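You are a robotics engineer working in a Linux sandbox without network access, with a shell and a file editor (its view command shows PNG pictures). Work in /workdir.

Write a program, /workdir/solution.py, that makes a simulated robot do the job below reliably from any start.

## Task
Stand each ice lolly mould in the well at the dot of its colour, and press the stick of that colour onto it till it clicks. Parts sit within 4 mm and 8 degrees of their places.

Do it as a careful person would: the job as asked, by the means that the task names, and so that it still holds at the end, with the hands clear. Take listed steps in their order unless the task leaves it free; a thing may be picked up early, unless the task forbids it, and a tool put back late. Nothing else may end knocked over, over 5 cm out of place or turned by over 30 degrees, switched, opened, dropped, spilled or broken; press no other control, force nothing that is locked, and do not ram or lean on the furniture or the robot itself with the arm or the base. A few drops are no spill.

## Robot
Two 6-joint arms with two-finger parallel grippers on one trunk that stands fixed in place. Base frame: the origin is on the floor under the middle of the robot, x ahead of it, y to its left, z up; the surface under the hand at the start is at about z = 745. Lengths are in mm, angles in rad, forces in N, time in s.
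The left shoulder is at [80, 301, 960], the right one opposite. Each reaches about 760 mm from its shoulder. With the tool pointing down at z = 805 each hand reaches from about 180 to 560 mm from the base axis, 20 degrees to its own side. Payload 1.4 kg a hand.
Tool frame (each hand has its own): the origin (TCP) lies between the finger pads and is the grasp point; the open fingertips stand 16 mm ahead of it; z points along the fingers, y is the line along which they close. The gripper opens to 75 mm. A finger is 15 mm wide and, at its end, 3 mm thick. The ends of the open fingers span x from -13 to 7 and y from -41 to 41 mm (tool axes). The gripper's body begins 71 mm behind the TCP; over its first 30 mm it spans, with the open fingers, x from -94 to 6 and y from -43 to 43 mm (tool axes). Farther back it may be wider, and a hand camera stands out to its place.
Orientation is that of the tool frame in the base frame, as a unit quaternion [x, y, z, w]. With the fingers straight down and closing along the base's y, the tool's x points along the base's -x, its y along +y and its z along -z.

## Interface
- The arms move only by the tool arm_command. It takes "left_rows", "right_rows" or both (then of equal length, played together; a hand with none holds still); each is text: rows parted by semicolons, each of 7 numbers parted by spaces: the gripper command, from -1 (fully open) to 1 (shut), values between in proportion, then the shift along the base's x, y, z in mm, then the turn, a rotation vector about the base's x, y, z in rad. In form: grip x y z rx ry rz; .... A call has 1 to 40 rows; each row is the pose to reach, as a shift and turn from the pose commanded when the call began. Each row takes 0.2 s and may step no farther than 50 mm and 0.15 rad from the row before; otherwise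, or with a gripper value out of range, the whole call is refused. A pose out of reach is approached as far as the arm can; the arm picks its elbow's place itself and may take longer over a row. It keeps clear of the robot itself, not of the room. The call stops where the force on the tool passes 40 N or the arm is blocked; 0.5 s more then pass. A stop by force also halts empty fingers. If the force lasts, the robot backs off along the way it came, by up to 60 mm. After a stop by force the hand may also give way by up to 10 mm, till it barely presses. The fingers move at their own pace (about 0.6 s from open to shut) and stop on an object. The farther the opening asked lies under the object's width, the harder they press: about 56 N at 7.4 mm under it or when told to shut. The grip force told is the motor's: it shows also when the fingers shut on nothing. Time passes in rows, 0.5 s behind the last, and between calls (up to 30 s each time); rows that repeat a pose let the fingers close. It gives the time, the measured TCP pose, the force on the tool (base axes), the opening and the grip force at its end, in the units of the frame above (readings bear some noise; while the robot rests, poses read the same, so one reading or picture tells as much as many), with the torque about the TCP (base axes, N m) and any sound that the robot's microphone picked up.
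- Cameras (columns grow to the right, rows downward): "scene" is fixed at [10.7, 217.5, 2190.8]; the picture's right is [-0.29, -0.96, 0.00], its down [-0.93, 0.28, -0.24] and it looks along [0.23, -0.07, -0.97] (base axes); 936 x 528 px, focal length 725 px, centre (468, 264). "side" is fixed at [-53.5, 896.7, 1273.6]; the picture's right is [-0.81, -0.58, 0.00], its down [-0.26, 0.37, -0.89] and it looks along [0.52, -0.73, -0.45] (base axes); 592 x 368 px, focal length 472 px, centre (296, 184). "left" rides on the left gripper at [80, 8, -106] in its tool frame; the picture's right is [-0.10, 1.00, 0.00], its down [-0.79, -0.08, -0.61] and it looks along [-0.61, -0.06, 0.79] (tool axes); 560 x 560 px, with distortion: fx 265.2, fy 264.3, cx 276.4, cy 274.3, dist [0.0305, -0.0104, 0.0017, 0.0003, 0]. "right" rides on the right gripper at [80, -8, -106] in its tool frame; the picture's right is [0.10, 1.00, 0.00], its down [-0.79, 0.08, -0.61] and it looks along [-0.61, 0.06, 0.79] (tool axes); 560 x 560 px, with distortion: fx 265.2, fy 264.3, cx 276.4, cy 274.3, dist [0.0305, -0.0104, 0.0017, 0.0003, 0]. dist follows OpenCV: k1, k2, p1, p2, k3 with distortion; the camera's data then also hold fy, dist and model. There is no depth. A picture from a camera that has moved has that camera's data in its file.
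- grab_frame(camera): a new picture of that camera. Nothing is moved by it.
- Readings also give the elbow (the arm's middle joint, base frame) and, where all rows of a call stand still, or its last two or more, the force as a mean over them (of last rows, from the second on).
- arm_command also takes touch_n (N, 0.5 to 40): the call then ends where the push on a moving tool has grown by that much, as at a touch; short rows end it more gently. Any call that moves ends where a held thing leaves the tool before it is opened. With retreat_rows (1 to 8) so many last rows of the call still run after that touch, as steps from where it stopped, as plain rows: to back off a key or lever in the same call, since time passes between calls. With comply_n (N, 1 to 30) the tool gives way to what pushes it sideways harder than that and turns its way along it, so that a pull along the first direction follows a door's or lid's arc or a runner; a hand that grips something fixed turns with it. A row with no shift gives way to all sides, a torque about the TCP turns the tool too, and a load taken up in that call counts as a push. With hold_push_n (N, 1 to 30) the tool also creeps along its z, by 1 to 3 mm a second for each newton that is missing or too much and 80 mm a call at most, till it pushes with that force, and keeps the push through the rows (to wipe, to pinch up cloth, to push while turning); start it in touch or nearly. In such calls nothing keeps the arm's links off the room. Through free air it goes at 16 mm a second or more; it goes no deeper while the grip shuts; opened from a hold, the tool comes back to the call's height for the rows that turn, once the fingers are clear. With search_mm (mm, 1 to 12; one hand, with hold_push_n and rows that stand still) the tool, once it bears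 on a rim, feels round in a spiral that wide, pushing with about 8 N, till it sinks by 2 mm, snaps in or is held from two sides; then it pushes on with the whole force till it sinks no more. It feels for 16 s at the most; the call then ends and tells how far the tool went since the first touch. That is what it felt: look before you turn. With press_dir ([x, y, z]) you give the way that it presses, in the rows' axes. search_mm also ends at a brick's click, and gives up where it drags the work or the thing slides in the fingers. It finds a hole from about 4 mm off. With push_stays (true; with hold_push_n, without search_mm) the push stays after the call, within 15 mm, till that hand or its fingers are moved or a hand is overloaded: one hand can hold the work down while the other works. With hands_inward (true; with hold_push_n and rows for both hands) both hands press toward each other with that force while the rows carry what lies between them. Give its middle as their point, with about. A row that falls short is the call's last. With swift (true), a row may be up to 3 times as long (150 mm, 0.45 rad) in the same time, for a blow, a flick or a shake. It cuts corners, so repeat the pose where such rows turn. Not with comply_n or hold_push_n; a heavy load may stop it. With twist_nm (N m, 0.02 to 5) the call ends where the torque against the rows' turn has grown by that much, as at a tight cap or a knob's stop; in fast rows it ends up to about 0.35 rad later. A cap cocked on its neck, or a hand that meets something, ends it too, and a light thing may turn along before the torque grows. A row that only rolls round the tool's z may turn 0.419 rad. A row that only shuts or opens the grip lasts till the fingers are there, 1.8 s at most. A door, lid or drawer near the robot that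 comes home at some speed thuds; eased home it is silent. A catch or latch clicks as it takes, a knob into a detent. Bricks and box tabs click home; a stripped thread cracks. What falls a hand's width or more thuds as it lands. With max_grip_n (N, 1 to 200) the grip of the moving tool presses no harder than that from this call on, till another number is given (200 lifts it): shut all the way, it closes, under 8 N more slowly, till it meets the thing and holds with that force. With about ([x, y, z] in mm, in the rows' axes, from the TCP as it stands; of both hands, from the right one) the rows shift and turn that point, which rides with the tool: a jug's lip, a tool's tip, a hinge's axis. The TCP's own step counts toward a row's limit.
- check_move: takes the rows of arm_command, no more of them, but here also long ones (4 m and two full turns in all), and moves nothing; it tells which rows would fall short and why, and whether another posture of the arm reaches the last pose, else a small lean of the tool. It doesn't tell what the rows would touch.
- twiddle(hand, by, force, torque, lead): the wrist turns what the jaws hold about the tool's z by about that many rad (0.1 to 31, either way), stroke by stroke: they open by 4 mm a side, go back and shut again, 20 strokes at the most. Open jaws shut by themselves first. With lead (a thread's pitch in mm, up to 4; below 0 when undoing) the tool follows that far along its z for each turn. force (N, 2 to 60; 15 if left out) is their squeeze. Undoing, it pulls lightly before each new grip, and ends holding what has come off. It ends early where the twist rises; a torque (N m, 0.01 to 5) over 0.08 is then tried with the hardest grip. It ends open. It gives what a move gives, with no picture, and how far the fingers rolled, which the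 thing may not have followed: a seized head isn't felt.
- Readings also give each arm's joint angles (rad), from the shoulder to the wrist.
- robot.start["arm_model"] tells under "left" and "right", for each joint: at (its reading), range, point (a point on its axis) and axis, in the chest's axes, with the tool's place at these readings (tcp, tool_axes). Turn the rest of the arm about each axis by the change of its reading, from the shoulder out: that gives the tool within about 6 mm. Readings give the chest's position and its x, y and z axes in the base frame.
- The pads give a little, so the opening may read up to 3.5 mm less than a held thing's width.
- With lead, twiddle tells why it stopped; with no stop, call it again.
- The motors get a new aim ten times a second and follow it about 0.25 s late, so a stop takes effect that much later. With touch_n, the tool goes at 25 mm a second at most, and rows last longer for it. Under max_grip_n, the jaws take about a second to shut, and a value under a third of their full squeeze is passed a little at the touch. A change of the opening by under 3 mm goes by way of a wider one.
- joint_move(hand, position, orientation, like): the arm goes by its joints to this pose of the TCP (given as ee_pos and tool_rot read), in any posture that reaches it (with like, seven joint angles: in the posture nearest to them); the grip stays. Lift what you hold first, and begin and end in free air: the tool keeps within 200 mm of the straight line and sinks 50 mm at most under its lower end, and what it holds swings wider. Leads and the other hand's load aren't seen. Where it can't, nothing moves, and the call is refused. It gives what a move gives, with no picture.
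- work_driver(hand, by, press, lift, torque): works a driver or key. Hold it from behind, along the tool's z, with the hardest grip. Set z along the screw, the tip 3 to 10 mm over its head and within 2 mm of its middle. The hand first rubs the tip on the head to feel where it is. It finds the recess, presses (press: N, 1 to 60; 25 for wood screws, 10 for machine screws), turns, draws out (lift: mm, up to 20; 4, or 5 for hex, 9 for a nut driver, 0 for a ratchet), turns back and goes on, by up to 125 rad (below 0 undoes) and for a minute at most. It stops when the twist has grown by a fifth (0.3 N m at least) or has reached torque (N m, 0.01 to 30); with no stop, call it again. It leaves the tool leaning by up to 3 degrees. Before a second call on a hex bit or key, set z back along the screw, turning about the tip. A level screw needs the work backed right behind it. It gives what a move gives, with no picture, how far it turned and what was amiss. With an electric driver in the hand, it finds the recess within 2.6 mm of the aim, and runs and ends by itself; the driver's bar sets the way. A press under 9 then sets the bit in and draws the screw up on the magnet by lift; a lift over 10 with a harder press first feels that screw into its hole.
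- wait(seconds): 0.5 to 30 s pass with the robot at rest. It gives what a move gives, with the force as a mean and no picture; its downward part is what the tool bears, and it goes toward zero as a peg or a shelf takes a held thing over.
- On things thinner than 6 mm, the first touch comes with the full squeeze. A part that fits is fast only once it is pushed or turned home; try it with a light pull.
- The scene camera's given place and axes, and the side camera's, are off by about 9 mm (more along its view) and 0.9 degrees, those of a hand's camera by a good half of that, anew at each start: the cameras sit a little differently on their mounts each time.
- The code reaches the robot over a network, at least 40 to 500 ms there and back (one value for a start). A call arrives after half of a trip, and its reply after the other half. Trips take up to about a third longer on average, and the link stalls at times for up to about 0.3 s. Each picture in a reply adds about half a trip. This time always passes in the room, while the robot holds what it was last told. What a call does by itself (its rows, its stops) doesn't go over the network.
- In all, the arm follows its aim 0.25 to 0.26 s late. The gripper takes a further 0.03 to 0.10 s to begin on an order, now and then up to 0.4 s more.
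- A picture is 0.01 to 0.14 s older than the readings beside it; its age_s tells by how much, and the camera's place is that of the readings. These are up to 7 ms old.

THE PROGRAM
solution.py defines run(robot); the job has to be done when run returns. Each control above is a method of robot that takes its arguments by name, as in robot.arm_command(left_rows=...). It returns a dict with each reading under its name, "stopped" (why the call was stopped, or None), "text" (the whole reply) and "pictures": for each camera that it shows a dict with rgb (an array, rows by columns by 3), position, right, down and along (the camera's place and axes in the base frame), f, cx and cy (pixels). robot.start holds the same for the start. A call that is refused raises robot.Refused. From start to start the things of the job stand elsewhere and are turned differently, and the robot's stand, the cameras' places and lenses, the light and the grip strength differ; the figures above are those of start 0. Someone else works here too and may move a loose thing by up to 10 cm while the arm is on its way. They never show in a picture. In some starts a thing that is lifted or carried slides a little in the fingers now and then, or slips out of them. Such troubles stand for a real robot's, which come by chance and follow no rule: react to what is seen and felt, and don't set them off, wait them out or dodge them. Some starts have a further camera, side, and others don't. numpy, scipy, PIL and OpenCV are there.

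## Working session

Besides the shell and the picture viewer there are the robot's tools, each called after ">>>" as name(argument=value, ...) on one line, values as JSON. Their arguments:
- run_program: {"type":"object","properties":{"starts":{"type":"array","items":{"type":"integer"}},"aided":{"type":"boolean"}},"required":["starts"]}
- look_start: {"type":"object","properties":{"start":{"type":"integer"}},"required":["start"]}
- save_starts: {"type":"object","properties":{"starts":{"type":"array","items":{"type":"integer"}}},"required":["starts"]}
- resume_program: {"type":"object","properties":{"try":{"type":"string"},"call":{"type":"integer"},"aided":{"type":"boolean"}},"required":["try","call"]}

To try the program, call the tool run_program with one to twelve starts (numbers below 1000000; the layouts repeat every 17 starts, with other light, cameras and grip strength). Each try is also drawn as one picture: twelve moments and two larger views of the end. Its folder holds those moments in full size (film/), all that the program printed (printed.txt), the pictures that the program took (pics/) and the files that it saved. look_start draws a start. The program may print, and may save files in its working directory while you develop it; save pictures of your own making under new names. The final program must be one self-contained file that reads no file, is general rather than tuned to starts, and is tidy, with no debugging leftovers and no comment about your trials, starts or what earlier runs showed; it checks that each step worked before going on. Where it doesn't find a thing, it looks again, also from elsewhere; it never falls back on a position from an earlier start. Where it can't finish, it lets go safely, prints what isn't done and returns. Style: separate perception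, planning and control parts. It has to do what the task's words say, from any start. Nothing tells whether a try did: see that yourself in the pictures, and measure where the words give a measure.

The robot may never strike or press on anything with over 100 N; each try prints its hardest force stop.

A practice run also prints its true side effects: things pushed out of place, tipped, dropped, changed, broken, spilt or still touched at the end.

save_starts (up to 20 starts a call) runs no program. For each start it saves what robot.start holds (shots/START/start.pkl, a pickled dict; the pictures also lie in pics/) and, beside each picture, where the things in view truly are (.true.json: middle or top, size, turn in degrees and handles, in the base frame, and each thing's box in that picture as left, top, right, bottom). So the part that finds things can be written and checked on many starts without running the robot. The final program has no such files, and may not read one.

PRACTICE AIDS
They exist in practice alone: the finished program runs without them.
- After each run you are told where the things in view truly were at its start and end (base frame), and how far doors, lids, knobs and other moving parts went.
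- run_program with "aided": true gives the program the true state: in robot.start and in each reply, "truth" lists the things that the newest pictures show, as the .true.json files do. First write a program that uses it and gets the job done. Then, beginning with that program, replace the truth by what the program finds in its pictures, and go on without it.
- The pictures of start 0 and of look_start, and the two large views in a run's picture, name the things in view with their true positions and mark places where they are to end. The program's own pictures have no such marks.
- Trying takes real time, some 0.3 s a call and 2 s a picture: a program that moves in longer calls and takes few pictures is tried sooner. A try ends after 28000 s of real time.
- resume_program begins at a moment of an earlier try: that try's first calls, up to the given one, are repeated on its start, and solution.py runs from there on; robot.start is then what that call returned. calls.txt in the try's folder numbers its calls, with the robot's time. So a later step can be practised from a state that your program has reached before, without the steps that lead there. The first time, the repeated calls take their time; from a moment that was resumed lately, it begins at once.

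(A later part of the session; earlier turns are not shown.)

```bash
cd /workdir; ls; wc -l src/*; ls runs | tail -20
```

```text
build.py
dev
dump.py
kin0.py
ov.py
ovz.py
pics
raw.py
runs
shots
solution.py
src
start0
tr.sh
v
   155 src/a_geometry.py
   252 src/b_shapes.py
   396 src/c_vision.py
   128 src/d_belief.py
     9 src/dims.py
   387 src/e_world.py
   141 src/f_grasps.py
   408 src/g_planner.py
   127 src/h_control.py
   377 src/i_skills.py
   122 src/j_job.py
  2502 total
018_start0
019_start0
019_start1
019_start6
019_start7
020_start1
020_start3
020_start6
020_start7
021_start0
021_start10
021_start2
021_start9
022_start12
022_start13
022_start14
022_start16
022_start4
022_start5
022_start8
```

```bash
cd /workdir; wc -c src/*; cat src/dims.py src/a_geometry.py src/b_shapes.py
```

```text
  5651 src/a_geometry.py
 12765 src/b_shapes.py
 20700 src/c_vision.py
  4900 src/d_belief.py
   809 src/dims.py
 22517 src/e_world.py
  8101 src/f_grasps.py
 24684 src/g_planner.py
  7429 src/h_control.py
 17509 src/i_skills.py
  5042 src/j_job.py
130107 total
MOULD = dict(x=27.0, y=41.0, r=7.6, height=72.0, foot_x=19.5, foot_y=33.5, foot_r=6.0, wall=2.4)
STICK = dict(x=29.1, y=42.9, r=8.6, flange=2.75, plug_x=21.7, plug_y=34.8, plug_r=5.3, plug=6.0, chamfer=1.5,
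             blade_x=3.6, blade_y=11.85, blade=54.6, point=3.9, point_y=7.7,
             grip_x=10.6, grip_y=23.5, neck_y=18.7, grip_r=2.4, grip=36.5, ear_r=4.2, ear_y=8.6, ear_z=34.5)
STAND = dict(x=248.0, y=83.7, r=17.3, base=5.6, floor=10.0, plate=10.0, height=36.0, pitch=46.1, well_x=31.5, well_y=45.6, well_r=11.8,
             wall=3.8, dot_y=-31.6, dot_r=6.6)
TRAY = dict(x=189.5, y=220.3, r=16.5, rim=9.0, flare=0.3)
RACK = dict(x=190.0, y=221.5, r=18.0, rim=10.0, flare=1.0, row=50.0, deck=46.0, front=76.0, back=76.0, height=60.0, hole_r=7.0)
LEAFLET = dict(x=420.0, y=149.0, height=265.0)
"""Fills an ice lolly stand: each mould into its well, each stick pressed onto its mould.

Parts of the program: geometry, shapes, perception, planning, control, the job.
Lengths are in mm, angles in rad, poses are 4x4 matrices in the base frame.
"""
import itertools
from collections import Counter, namedtuple
from functools import cached_property, lru_cache

import cv2
import numpy as np
from scipy.linalg import block_diag
from scipy.sparse.csgraph import shortest_path
from scipy.spatial import ConvexHull
from scipy.spatial.transform import Rotation

# ======================================================================================
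# Geometry: poses and the kinematics of the arms
# ======================================================================================

HANDS = ("left", "right")
SIDE = {"left": 1.0, "right": -1.0}
OTHER = {"left": "right", "right": "left"}
UP = np.array([0.0, 0.0, 1.0])
POINT_DOWN = np.diag([-1.0, 1.0, -1.0])
JOINT_AXES = (2, 1, 1, 1, 0, 2)
JOINT_LOW = np.array([-2.58, -1.535, -1.27, -3.106, -1.535, -2.059])
JOINT_HIGH = np.array([2.58, 2.059, 1.483, -0.035, 1.535, 2.059])
UPPER_ARM, FOREARM = 264.0, float(np.hypot(245, 60))
rad = np.radians


def unit(v):
    return v / (np.linalg.norm(v, axis=-1, keepdims=True) + 1e-12)


def ramp(x, zero, one):
    return np.clip((x - zero) / (one - zero), 0, 1)


def pose(R=np.eye(3), p=(0, 0, 0)):
    R, p = np.asarray(R), np.asarray(p, float)
    T = np.zeros(np.broadcast_shapes(R.shape[:-2], p.shape[:-1]) + (4, 4))
    T[..., :3, :3], T[..., :3, 3], T[..., 3, 3] = R, p, 1
    return T


def shift(x=0.0, y=0.0, z=0.0):
    return pose(p=(x, y, z))


def turn(axis, angle):
    """Pose that turns about coordinate axis 0, 1 or 2; the angle may be an array."""
    angle = np.asarray(angle, float)
    T = np.zeros(angle.shape + (4, 4))
    i, j = (axis + 1) % 3, (axis + 2) % 3
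    T[..., axis, axis] = T[..., 3, 3] = 1
    T[..., i, i] = T[..., j, j] = np.cos(angle)
    T[..., j, i] = np.sin(angle)
    T[..., i, j] = -T[..., j, i]
    return T


def inv(T):
    R = np.swapaxes(T[..., :3, :3], -1, -2)
    return pose(R, -(R @ T[..., :3, 3:])[..., 0])


def carry(T, points):
    """Points (n, 3) moved by a pose, or by each of an array of poses."""
    return points @ np.swapaxes(T[..., :3, :3], -1, -2) + T[..., None, :3, 3]


def from_vector(v):
    """Pose from six numbers: a shift and a rotation vector."""
    return pose(cv2.Rodrigues(np.array(v[3:], float))[0], v[:3])


def to_vector(T):
    return np.concatenate([T[..., :3, 3], Rotation.from_matrix(T[..., :3, :3]).as_rotvec()], -1)


def adjoint(T):
    """Matrix that rewrites a small motion given in the frame T in T's parent frame."""
    R, A = T[:3, :3], np.zeros((6, 6))
    A[:3, :3] = A[3:, 3:] = R
    A[:3, 3:] = np.cross(T[:3, 3], R, axisb=0, axisc=0)
    return A


def apart(A, B):
    """Distance and angle between two poses."""
    v = to_vector(inv(A) @ B)
    return np.linalg.norm(v[..., :3], axis=-1), np.linalg.norm(v[..., 3:], axis=-1)


def lines_through(start, poses, spacing):
    """Poses about that many mm apart on the straight lines from a start through some poses."""
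    steps = []
    for A, B in zip([start, *poses], poses):
        v = to_vector(inv(A) @ B)
        shares = np.linspace(0, 1, int(max(np.linalg.norm(v[:3]), 100 * np.linalg.norm(v[3:])) / spacing) + 2)[1:, None]
        steps.append(A @ pose(Rotation.from_rotvec(shares * v[3:]).as_matrix(), shares * v[:3]))
    return np.concatenate(steps)


def tool_pose(p, yaw=0.0, tilt=0.0):
    """Tool at p that points down, leaning by tilt toward the direction yaw."""
    return pose(p=p) @ turn(2, yaw) @ turn(1, -np.asarray(tilt)) @ pose(POINT_DOWN)


def link_frames(hand, a):
    """Frames of the six links and of the tool."""
    offsets = ((60, 300 * SIDE[hand], 960), (20, 0, 0), (0, 0, UPPER_ARM), (245, 0, 60), (0, 0, -74), (0, 0, -35.3))
    T, frames = np.eye(4), []
    for j, offset in enumerate(offsets):
        step = turn(JOINT_AXES[j], a[..., j])
        step[..., :3, 3] = offset
        T = T @ step
        frames.append(T)
    return frames + [T @ pose(POINT_DOWN, (-44, 0, -131))]


def forward(hand, a):
    return link_frames(hand, np.asarray(a, float))[-1]


def inverse(hand, T):
    """Joint angles for tool poses, and the room left to the arm's limits (below 0: out of reach)."""
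    R = T[..., :3, :3]
    wrist = T[..., :3, 3] + R @ np.array([-44, 0, -166.3]) - np.array([60, 300 * SIDE[hand], 960])
    yaw = np.arctan2(wrist[..., 1], wrist[..., 0])
    M = turn(2, -yaw)[..., :3, :3] @ R @ POINT_DOWN
    swing = -np.arcsin(np.clip(M[..., 1, 2], -1, 1))
    pitch = np.arctan2(M[..., 0, 2], M[..., 2, 2])
    roll = np.arctan2(M[..., 1, 0], M[..., 1, 1])
    x = np.hypot(wrist[..., 0], wrist[..., 1]) - 20 + 74 * np.sin(pitch)
    z = wrist[..., 2] + 74 * np.cos(pitch)
    span = np.hypot(x, z)
    bend = np.arccos(np.clip((span ** 2 - UPPER_ARM ** 2 - FOREARM ** 2) / (2 * UPPER_ARM * FOREARM), -1, 1))
    shoulder = np.arctan2(x, z) - np.arctan2(FOREARM * np.sin(bend), UPPER_ARM + FOREARM * np.cos(bend))
    elbow = bend - np.arctan2(245, 60)
    a = np.stack([yaw, shoulder, elbow, pitch - shoulder - elbow, swing, roll], -1)
    return a, np.minimum(joint_room(a), (UPPER_ARM + FOREARM - span) / 100)


def joint_room(a):
    return np.minimum(a - JOINT_LOW, JOINT_HIGH - a).min(-1)


def tool_jacobian(hand, a):
    """Small motion of the tool, in its own frame, for a turn of each joint."""
    frames = link_frames(hand, a)
    back = inv(frames[-1])
    return np.stack([adjoint(back @ F)[:, 3 + k] for F, k in zip(frames, JOINT_AXES)], 1)
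# ======================================================================================
# Shapes: the things of the job and the gripper, each a set of convex blocks
# ======================================================================================

COLOURS = ("red", "orange", "yellow", "green", "blue")
TABLE_Z = 745.0
#DIMS


def rounded(width, depth, radius, z, x=0.0, y=0.0, steps=4):
    """Outline of a rounded rectangle at height z, counter-clockwise."""
    arcs = []
    for k, (sx, sy) in enumerate(((1, 1), (-1, 1), (-1, -1), (1, -1))):
        a = (k + np.linspace(0, 1, steps)) * np.pi / 2
        arcs.append(np.c_[x + sx * (width / 2 - radius) + radius * np.cos(a),
                          y + sy * (depth / 2 - radius) + radius * np.sin(a), np.full(steps, z)])
    return np.vstack(arcs)


def circle(radius, x, y, z):
    a = np.arange(16) * np.pi / 8
    return np.c_[x + radius * np.cos(a), y + radius * np.sin(a), np.full(16, z)]


def box(xs, ys, zs):
    return np.array(list(itertools.product(xs, ys, zs)), float)


def points_along(a, b, spacing):
    n = max(1, round(np.linalg.norm(b - a) / spacing))
    return a + (b - a) * ((np.arange(n) + 0.5) / n)[:, None]


class Block:
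    """Convex hull of some corners, with its face planes and its edges."""

    def __init__(self, *corners):
        corners = np.vstack(corners)
        hull = ConvexHull(corners)
        self.corners, self.triangles = corners[hull.vertices], corners[hull.simplices]
        self.centre = (corners.min(0) + corners.max(0)) / 2
        self.radius = np.linalg.norm(corners - self.centre, axis=1).max()
        _, first, face = np.unique(hull.equations.round(4) + 0.0, axis=0, return_index=True, return_inverse=True)
        self.planes = hull.equations[first]
        self.edges = []
        for i, (simplex, neighbours) in enumerate(zip(hull.simplices, hull.neighbors)):
            for k, j in enumerate(neighbours):
                if j > i and face[i] != face[j]:
                    a, b = corners[np.delete(simplex, k)]
                    self.edges.append((a, b, hull.equations[i, :3], hull.equations[j, :3]))


class Shape:
    """Blocks, with points on the edges that a picture can show.

    A block's outline counts where nothing of the same shape lies behind it. A loop is a line
    on a face that looks up: (corners, feature, +1 if the feature is inside else -1).
    """

    def __init__(self, blocks, feature, spacing, loops=(), outlined=None):
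        self.blocks, self.feature, self.spacing = blocks, feature, spacing
        self.corners = np.vstack([b.corners for b in blocks])
        self.low, self.high = self.corners.min(0), self.corners.max(0)
        self.centre = (self.low + self.high) / 2
        self.radius = np.linalg.norm(self.corners - self.centre, axis=1).max()
        rows, features = [], []
        for block in blocks if outlined is None else outlined:
            index = blocks.index(block) if block in blocks else len(blocks)
            for a, b, n1, n2 in block.edges:
                for p in points_along(a, b, spacing):
                    rows.append([*p, *unit(b - a), *n1, *n2, *unit(n1 + n2), index])
                    features.append(feature)
        for corners, loop_feature, sense in loops:
            for a, b in zip(corners, np.roll(corners, -1, 0)):
                along = unit(b - a)
                for p in points_along(a, b, spacing):
                    rows.append([*p, *along, *UP, *UP, *(sense * np.cross(along, UP)), -1])
                    features.append(loop_feature)
        rows = np.array(rows).reshape(-1, 16)
        self.points, self.tangents, self.face1, self.face2, self.outward = np.split(rows[:, :15], 5, 1)
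        self.owner, self.features = rows[:, 15].astype(int), np.array(features)

    def exact_distance(self, points):
        points = points.astype(np.float32)
        return np.min([(b.planes[:, :3].astype(np.float32) @ points.T + b.planes[:, 3:].astype(np.float32)).max(0) for b in self.blocks], 0)

    @cached_property
    def field(self):
        """A grid of distances to the surface, with its first corner and its cell size."""
        cell = max(1.0, float(np.prod(self.high - self.low + 30) / 1e6) ** (1 / 3))
        axes = [np.arange(a - 15, b + 15 + cell, cell) for a, b in zip(self.low, self.high)]
        layers = np.stack(np.meshgrid(*axes, indexing="ij", copy=False), -1, dtype=np.float32)
        grid = np.array([self.exact_distance(layer.reshape(-1, 3)) for layer in layers]).reshape(layers.shape[:3])
        return grid, layers[0, 0, 0].copy(), cell

    def distance(self, points):
        grid, corner, cell = self.field
        index, beyond = 0, 0
        for axis, size in enumerate(grid.shape):
            place = (points[..., axis] - corner[axis]) / cell
            inside = np.clip(place, 0, size - 1)
            index, beyond = index * size + (inside + 0.5).astype(np.int32), beyond + (place - inside) ** 2
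        near = grid.ravel()[index]
        return np.where(beyond > 0, np.sqrt(near ** 2 + cell ** 2 * beyond), near)

    @cached_property
    def cloud(self):
        """Points all over the surface, about as far apart as the edge points are."""
        points = []
        for block in self.blocks:
            for a, b, c in block.triangles:
                n = int(max(np.linalg.norm(u - v) for u, v in ((a, b), (b, c), (c, a))) / self.spacing * 2) + 1
                i, j = np.triu_indices(n + 1)
                points.append(a + np.outer(i / n, b - a) + np.outer(1 - j / n, c - a))
        points = np.vstack([self.corners, *points])
        points = points[self.exact_distance(points) > -0.2]
        return points[np.sort(np.unique(np.rint(points / max(self.spacing, 3.0)), axis=0, return_index=True)[1])].astype(np.float32)


def make_mould(d):
    blocks = [Block(rounded(d["foot_x"], d["foot_y"], d["foot_r"], 0), rounded(d["x"], d["y"], d["r"], d["height"]))]
    mouth = rounded(d["x"] - 2 * d["wall"], d["y"] - 2 * d["wall"], d["r"] - d["wall"], d["height"])
    return Shape(blocks, "own", 2.0, [(mouth, "light", -1)])


def make_stick(d):
    """The origin is the middle of the flange's underside; z runs toward the handle."""
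    ball = np.array([v for v in itertools.product((-1, 0, 1), repeat=3) if 0 < np.abs(v).sum() < 3], float)
    blocks = [
        Block(rounded(d["x"], d["y"], d["r"], 0), rounded(d["x"], d["y"], d["r"], d["flange"])),
        Block(rounded(d["plug_x"], d["plug_y"], d["plug_r"], 0),
              rounded(d["plug_x"], d["plug_y"], d["plug_r"], d["chamfer"] - d["plug"]),
              rounded(d["plug_x"] - 2 * d["chamfer"], d["plug_y"] - 2 * d["chamfer"], d["plug_r"] - d["chamfer"], -d["plug"])),
        Block(rounded(d["blade_x"], d["blade_y"], 1.2, -d["plug"], steps=3),
              rounded(d["blade_x"], d["blade_y"], 1.2, d["point"] - d["blade"], steps=3),
              rounded(d["blade_x"] - 1, d["point_y"], 0.7, -d["blade"], steps=3)),
        Block(rounded(d["grip_x"], d["neck_y"], d["grip_r"], d["flange"], steps=3),
              rounded(d["grip_x"], d["grip_y"], d["grip_r"], d["grip"] - 2, steps=3),
              rounded(d["grip_x"] - 3, d["grip_y"] - 3, d["grip_r"] - 1.5, d["grip"], steps=3))]
    blocks += [Block(unit(ball) * d["ear_r"] + (0, s * d["ear_y"], d["ear_z"])) for s in (-1, 1)]
    return Shape(blocks, "own", 2.0)


def make_stand(d):
    blocks = [Block(rounded(d["x"], d["y"], d["r"], d["base"]), rounded(d["x"], d["y"], d["r"], d["plate"]))]
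    loops = []
    for k in range(5):
        x = (k - 2) * d["pitch"]
        top = rounded(d["well_x"], d["well_y"], d["well_r"], d["height"], x)
        blocks.append(Block(rounded(d["well_x"], d["well_y"], d["well_r"], d["plate"], x), top))
        mouth = rounded(d["well_x"] - 2 * d["wall"], d["well_y"] - 2 * d["wall"], d["well_r"] - d["wall"], d["height"], x)
        loops += [(top, "light", 1), (mouth, "light", -1), (circle(d["dot_r"], x, d["dot_y"], d["plate"] + 0.3), "pale", -1)]
    return Shape(blocks, "pale", 4.0, loops, outlined=blocks[:1])


def tray_blocks(d):
    """The hull of a tray, and the blocks of its floor and rim."""
    def outline(inset, z, steps=4):
        return rounded(d["x"] - 2 * inset, d["y"] - 2 * inset, d["r"] - inset, z, steps=steps)

    blocks = [Block(outline(5, 0), outline(5, 4))]
    rim = outline(3, 0, 3)
    for a, b in zip(rim, np.roll(rim, -1, 0)):
        across = 1.5 * np.cross(unit(b - a), UP)
        blocks.append(Block([p + s * across + z * UP for p in (a, b) for s in (-1, 1) for z in (3, d["rim"])]))
    return Block(outline(0, d["rim"]), outline(d["flare"], 1)), blocks


def make_tray(d):
    hull, blocks = tray_blocks(d)
    return Shape(blocks, "teal", 6.0, outlined=[hull])


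def make_rack(d):
    """A tray with two bridges, whose holes hold sticks upright."""
    hull, blocks = tray_blocks(d)
    loops = []
    for y, half, holes in ((-d["row"], d["front"], (-50, 0, 50)), (d["row"], d["back"], (-25, 25))):
        ys = (y - d["deck"] / 2, y + d["deck"] / 2)
        blocks.append(Block(box((-half, half), ys, (d["height"] - 3, d["height"]))))
        blocks += [Block(box((s * half, s * (half - 3)), ys, (4, d["height"] - 3))) for s in (-1, 1)]
        loops.append((box((-half, half), ys, [d["height"]])[[0, 2, 3, 1]], "light", 1))
        loops += [(circle(d["hole_r"], x, y, d["height"]), "light", -1) for x in holes]
    return Shape(blocks, "pale", 5.0, loops, outlined=[hull])


def make_leaflet(d):
    """A board that leans back on a prop; the origin is under its lower edge."""
    half = d["x"] / 2
    board = np.array([(-half, 0, 2), (half, 0, 2), (half, d["y"], d["height"]), (-half, d["y"], d["height"])])
    return Shape([Block(board, box((-half, half), (0, d["y"]), [0]))], "pale", 10.0, [(board, "pale", 1)], outlined=[])


MOULD_SHAPE, STICK_SHAPE, STAND_SHAPE = make_mould(MOULD), make_stick(STICK), make_stand(STAND)
TRAY_SHAPE, RACK_SHAPE, LEAFLET_SHAPE = make_tray(TRAY), make_rack(RACK), make_leaflet(LEAFLET)

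# Sections through a finger: height along the tool's z, least x, greatest x, thickness.
FINGER = ((16, -5.8, 4.2, 3.3), (10, -11.5, 5.4, 3.5), (0, -20, 5.3, 5.4), (-12, -27.6, 5.4, 7.4), (-24, -35, 6.5, 11.2),
          (-34, -44.3, 6.5, 15.5), (-52, -94, 7, 23), (-64, -94, 7, 25))
OPEN = 75.0
MOUNTS = {"left": from_vector([79.5, 7.7, -105.3, -0.4968, -0.5475, 1.6022]),
          "right": from_vector([79.6, -7.85, -106.0, -0.5334, -0.4838, 1.4150])}


def finger_blocks(sign, gap=0.0):
    sections = [box((back, front), sign * (gap / 2 + np.array([0.6, thick])), [z]) for z, back, front, thick in FINGER]
    return [Block(a, b) for a, b in zip(sections, sections[1:])]


def rod(a, b, radius):
    axis = unit(np.subtract(b, a))
    u = unit(np.cross(axis, (0.3, 0.9, 0.1)))
    ring = circle(radius, 0, 0, 0)[::2, :2] @ np.array([u, np.cross(axis, u)])
    return Block(ring + a, ring + b)


def solid(spacing, *blocks):
    return Shape(list(blocks), "dark", spacing, outlined=[])


def make_open_fingers():
    fingers = [finger_blocks(sign, OPEN) for sign in (-1, 1)]
    return Shape(fingers[0] + fingers[1], "dark", 2.0, outlined=fingers[0][:5] + fingers[1][:5])


OPEN_FINGERS = make_open_fingers()
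TIP_SHAPES = {sign: solid(3.0, *finger_blocks(sign)[:3]) for sign in (-1, 1)}
ROOT_SHAPES = {sign: solid(7.0, *finger_blocks(sign)[3:]) for sign in (-1, 1)}
PALM_SHAPE = solid(13.0, Block(box((-94, 8), (-50, 50), (-84, -58))), rod((-44, 0, -84), (-44, 0, -195), 32))
CAMERA_SHAPES = {h: solid(8.0, Block(carry(MOUNTS[h], box((-11, 11), (-11, 11), (-23, 0)))), rod((-20, 0, -117), (85, 8 * SIDE[h], -115), 6))
                 for h in HANDS}
LINK_SHAPES = {h: {1: solid(30.0, rod((0, 0, -45), (0, 0, UPPER_ARM + 45), 56)),
                   2: solid(25.0, rod((-35, 0, 45), (280, 0, 60), 52)),
                   3: solid(20.0, Block(box((-42, 42), (-42, 42), (-40, 35))), rod((-45, 0, -74), (85, 0, -74), 36))}
               for h in HANDS}
SHELF_SHAPE = solid(40.0, Block(box((0, 160), (-450, 450), (700, 870))))
UNSEEN_SHAPE = solid(40.0, Block(box((170, 860), (-750, 750), (700, 860))), Block(box((620, 860), (-750, 750), (700, 1020))))
WALL_X = 860.0


def gripper_bodies(hand, T, gap, margin=0.0):
    """The gripper's bodies (shape, pose, margin); the margin is least at the fingertips."""
    bodies = [(PALM_SHAPE, T, margin + 3), (CAMERA_SHAPES[hand], T, margin + 3)]
    for sign in (-1, 1):
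        finger = T @ pose(p=np.multiply.outer(gap, (0, sign / 2, 0)))
        bodies += [(TIP_SHAPES[sign], finger, margin), (ROOT_SHAPES[sign], finger, margin + 1)]
    return bodies


def link_bodies(hand, joints, margin=0.0):
    frames = link_frames(hand, joints)
    return [(shape, frames[k], margin + 8) for k, shape in LINK_SHAPES[hand].items()]
```

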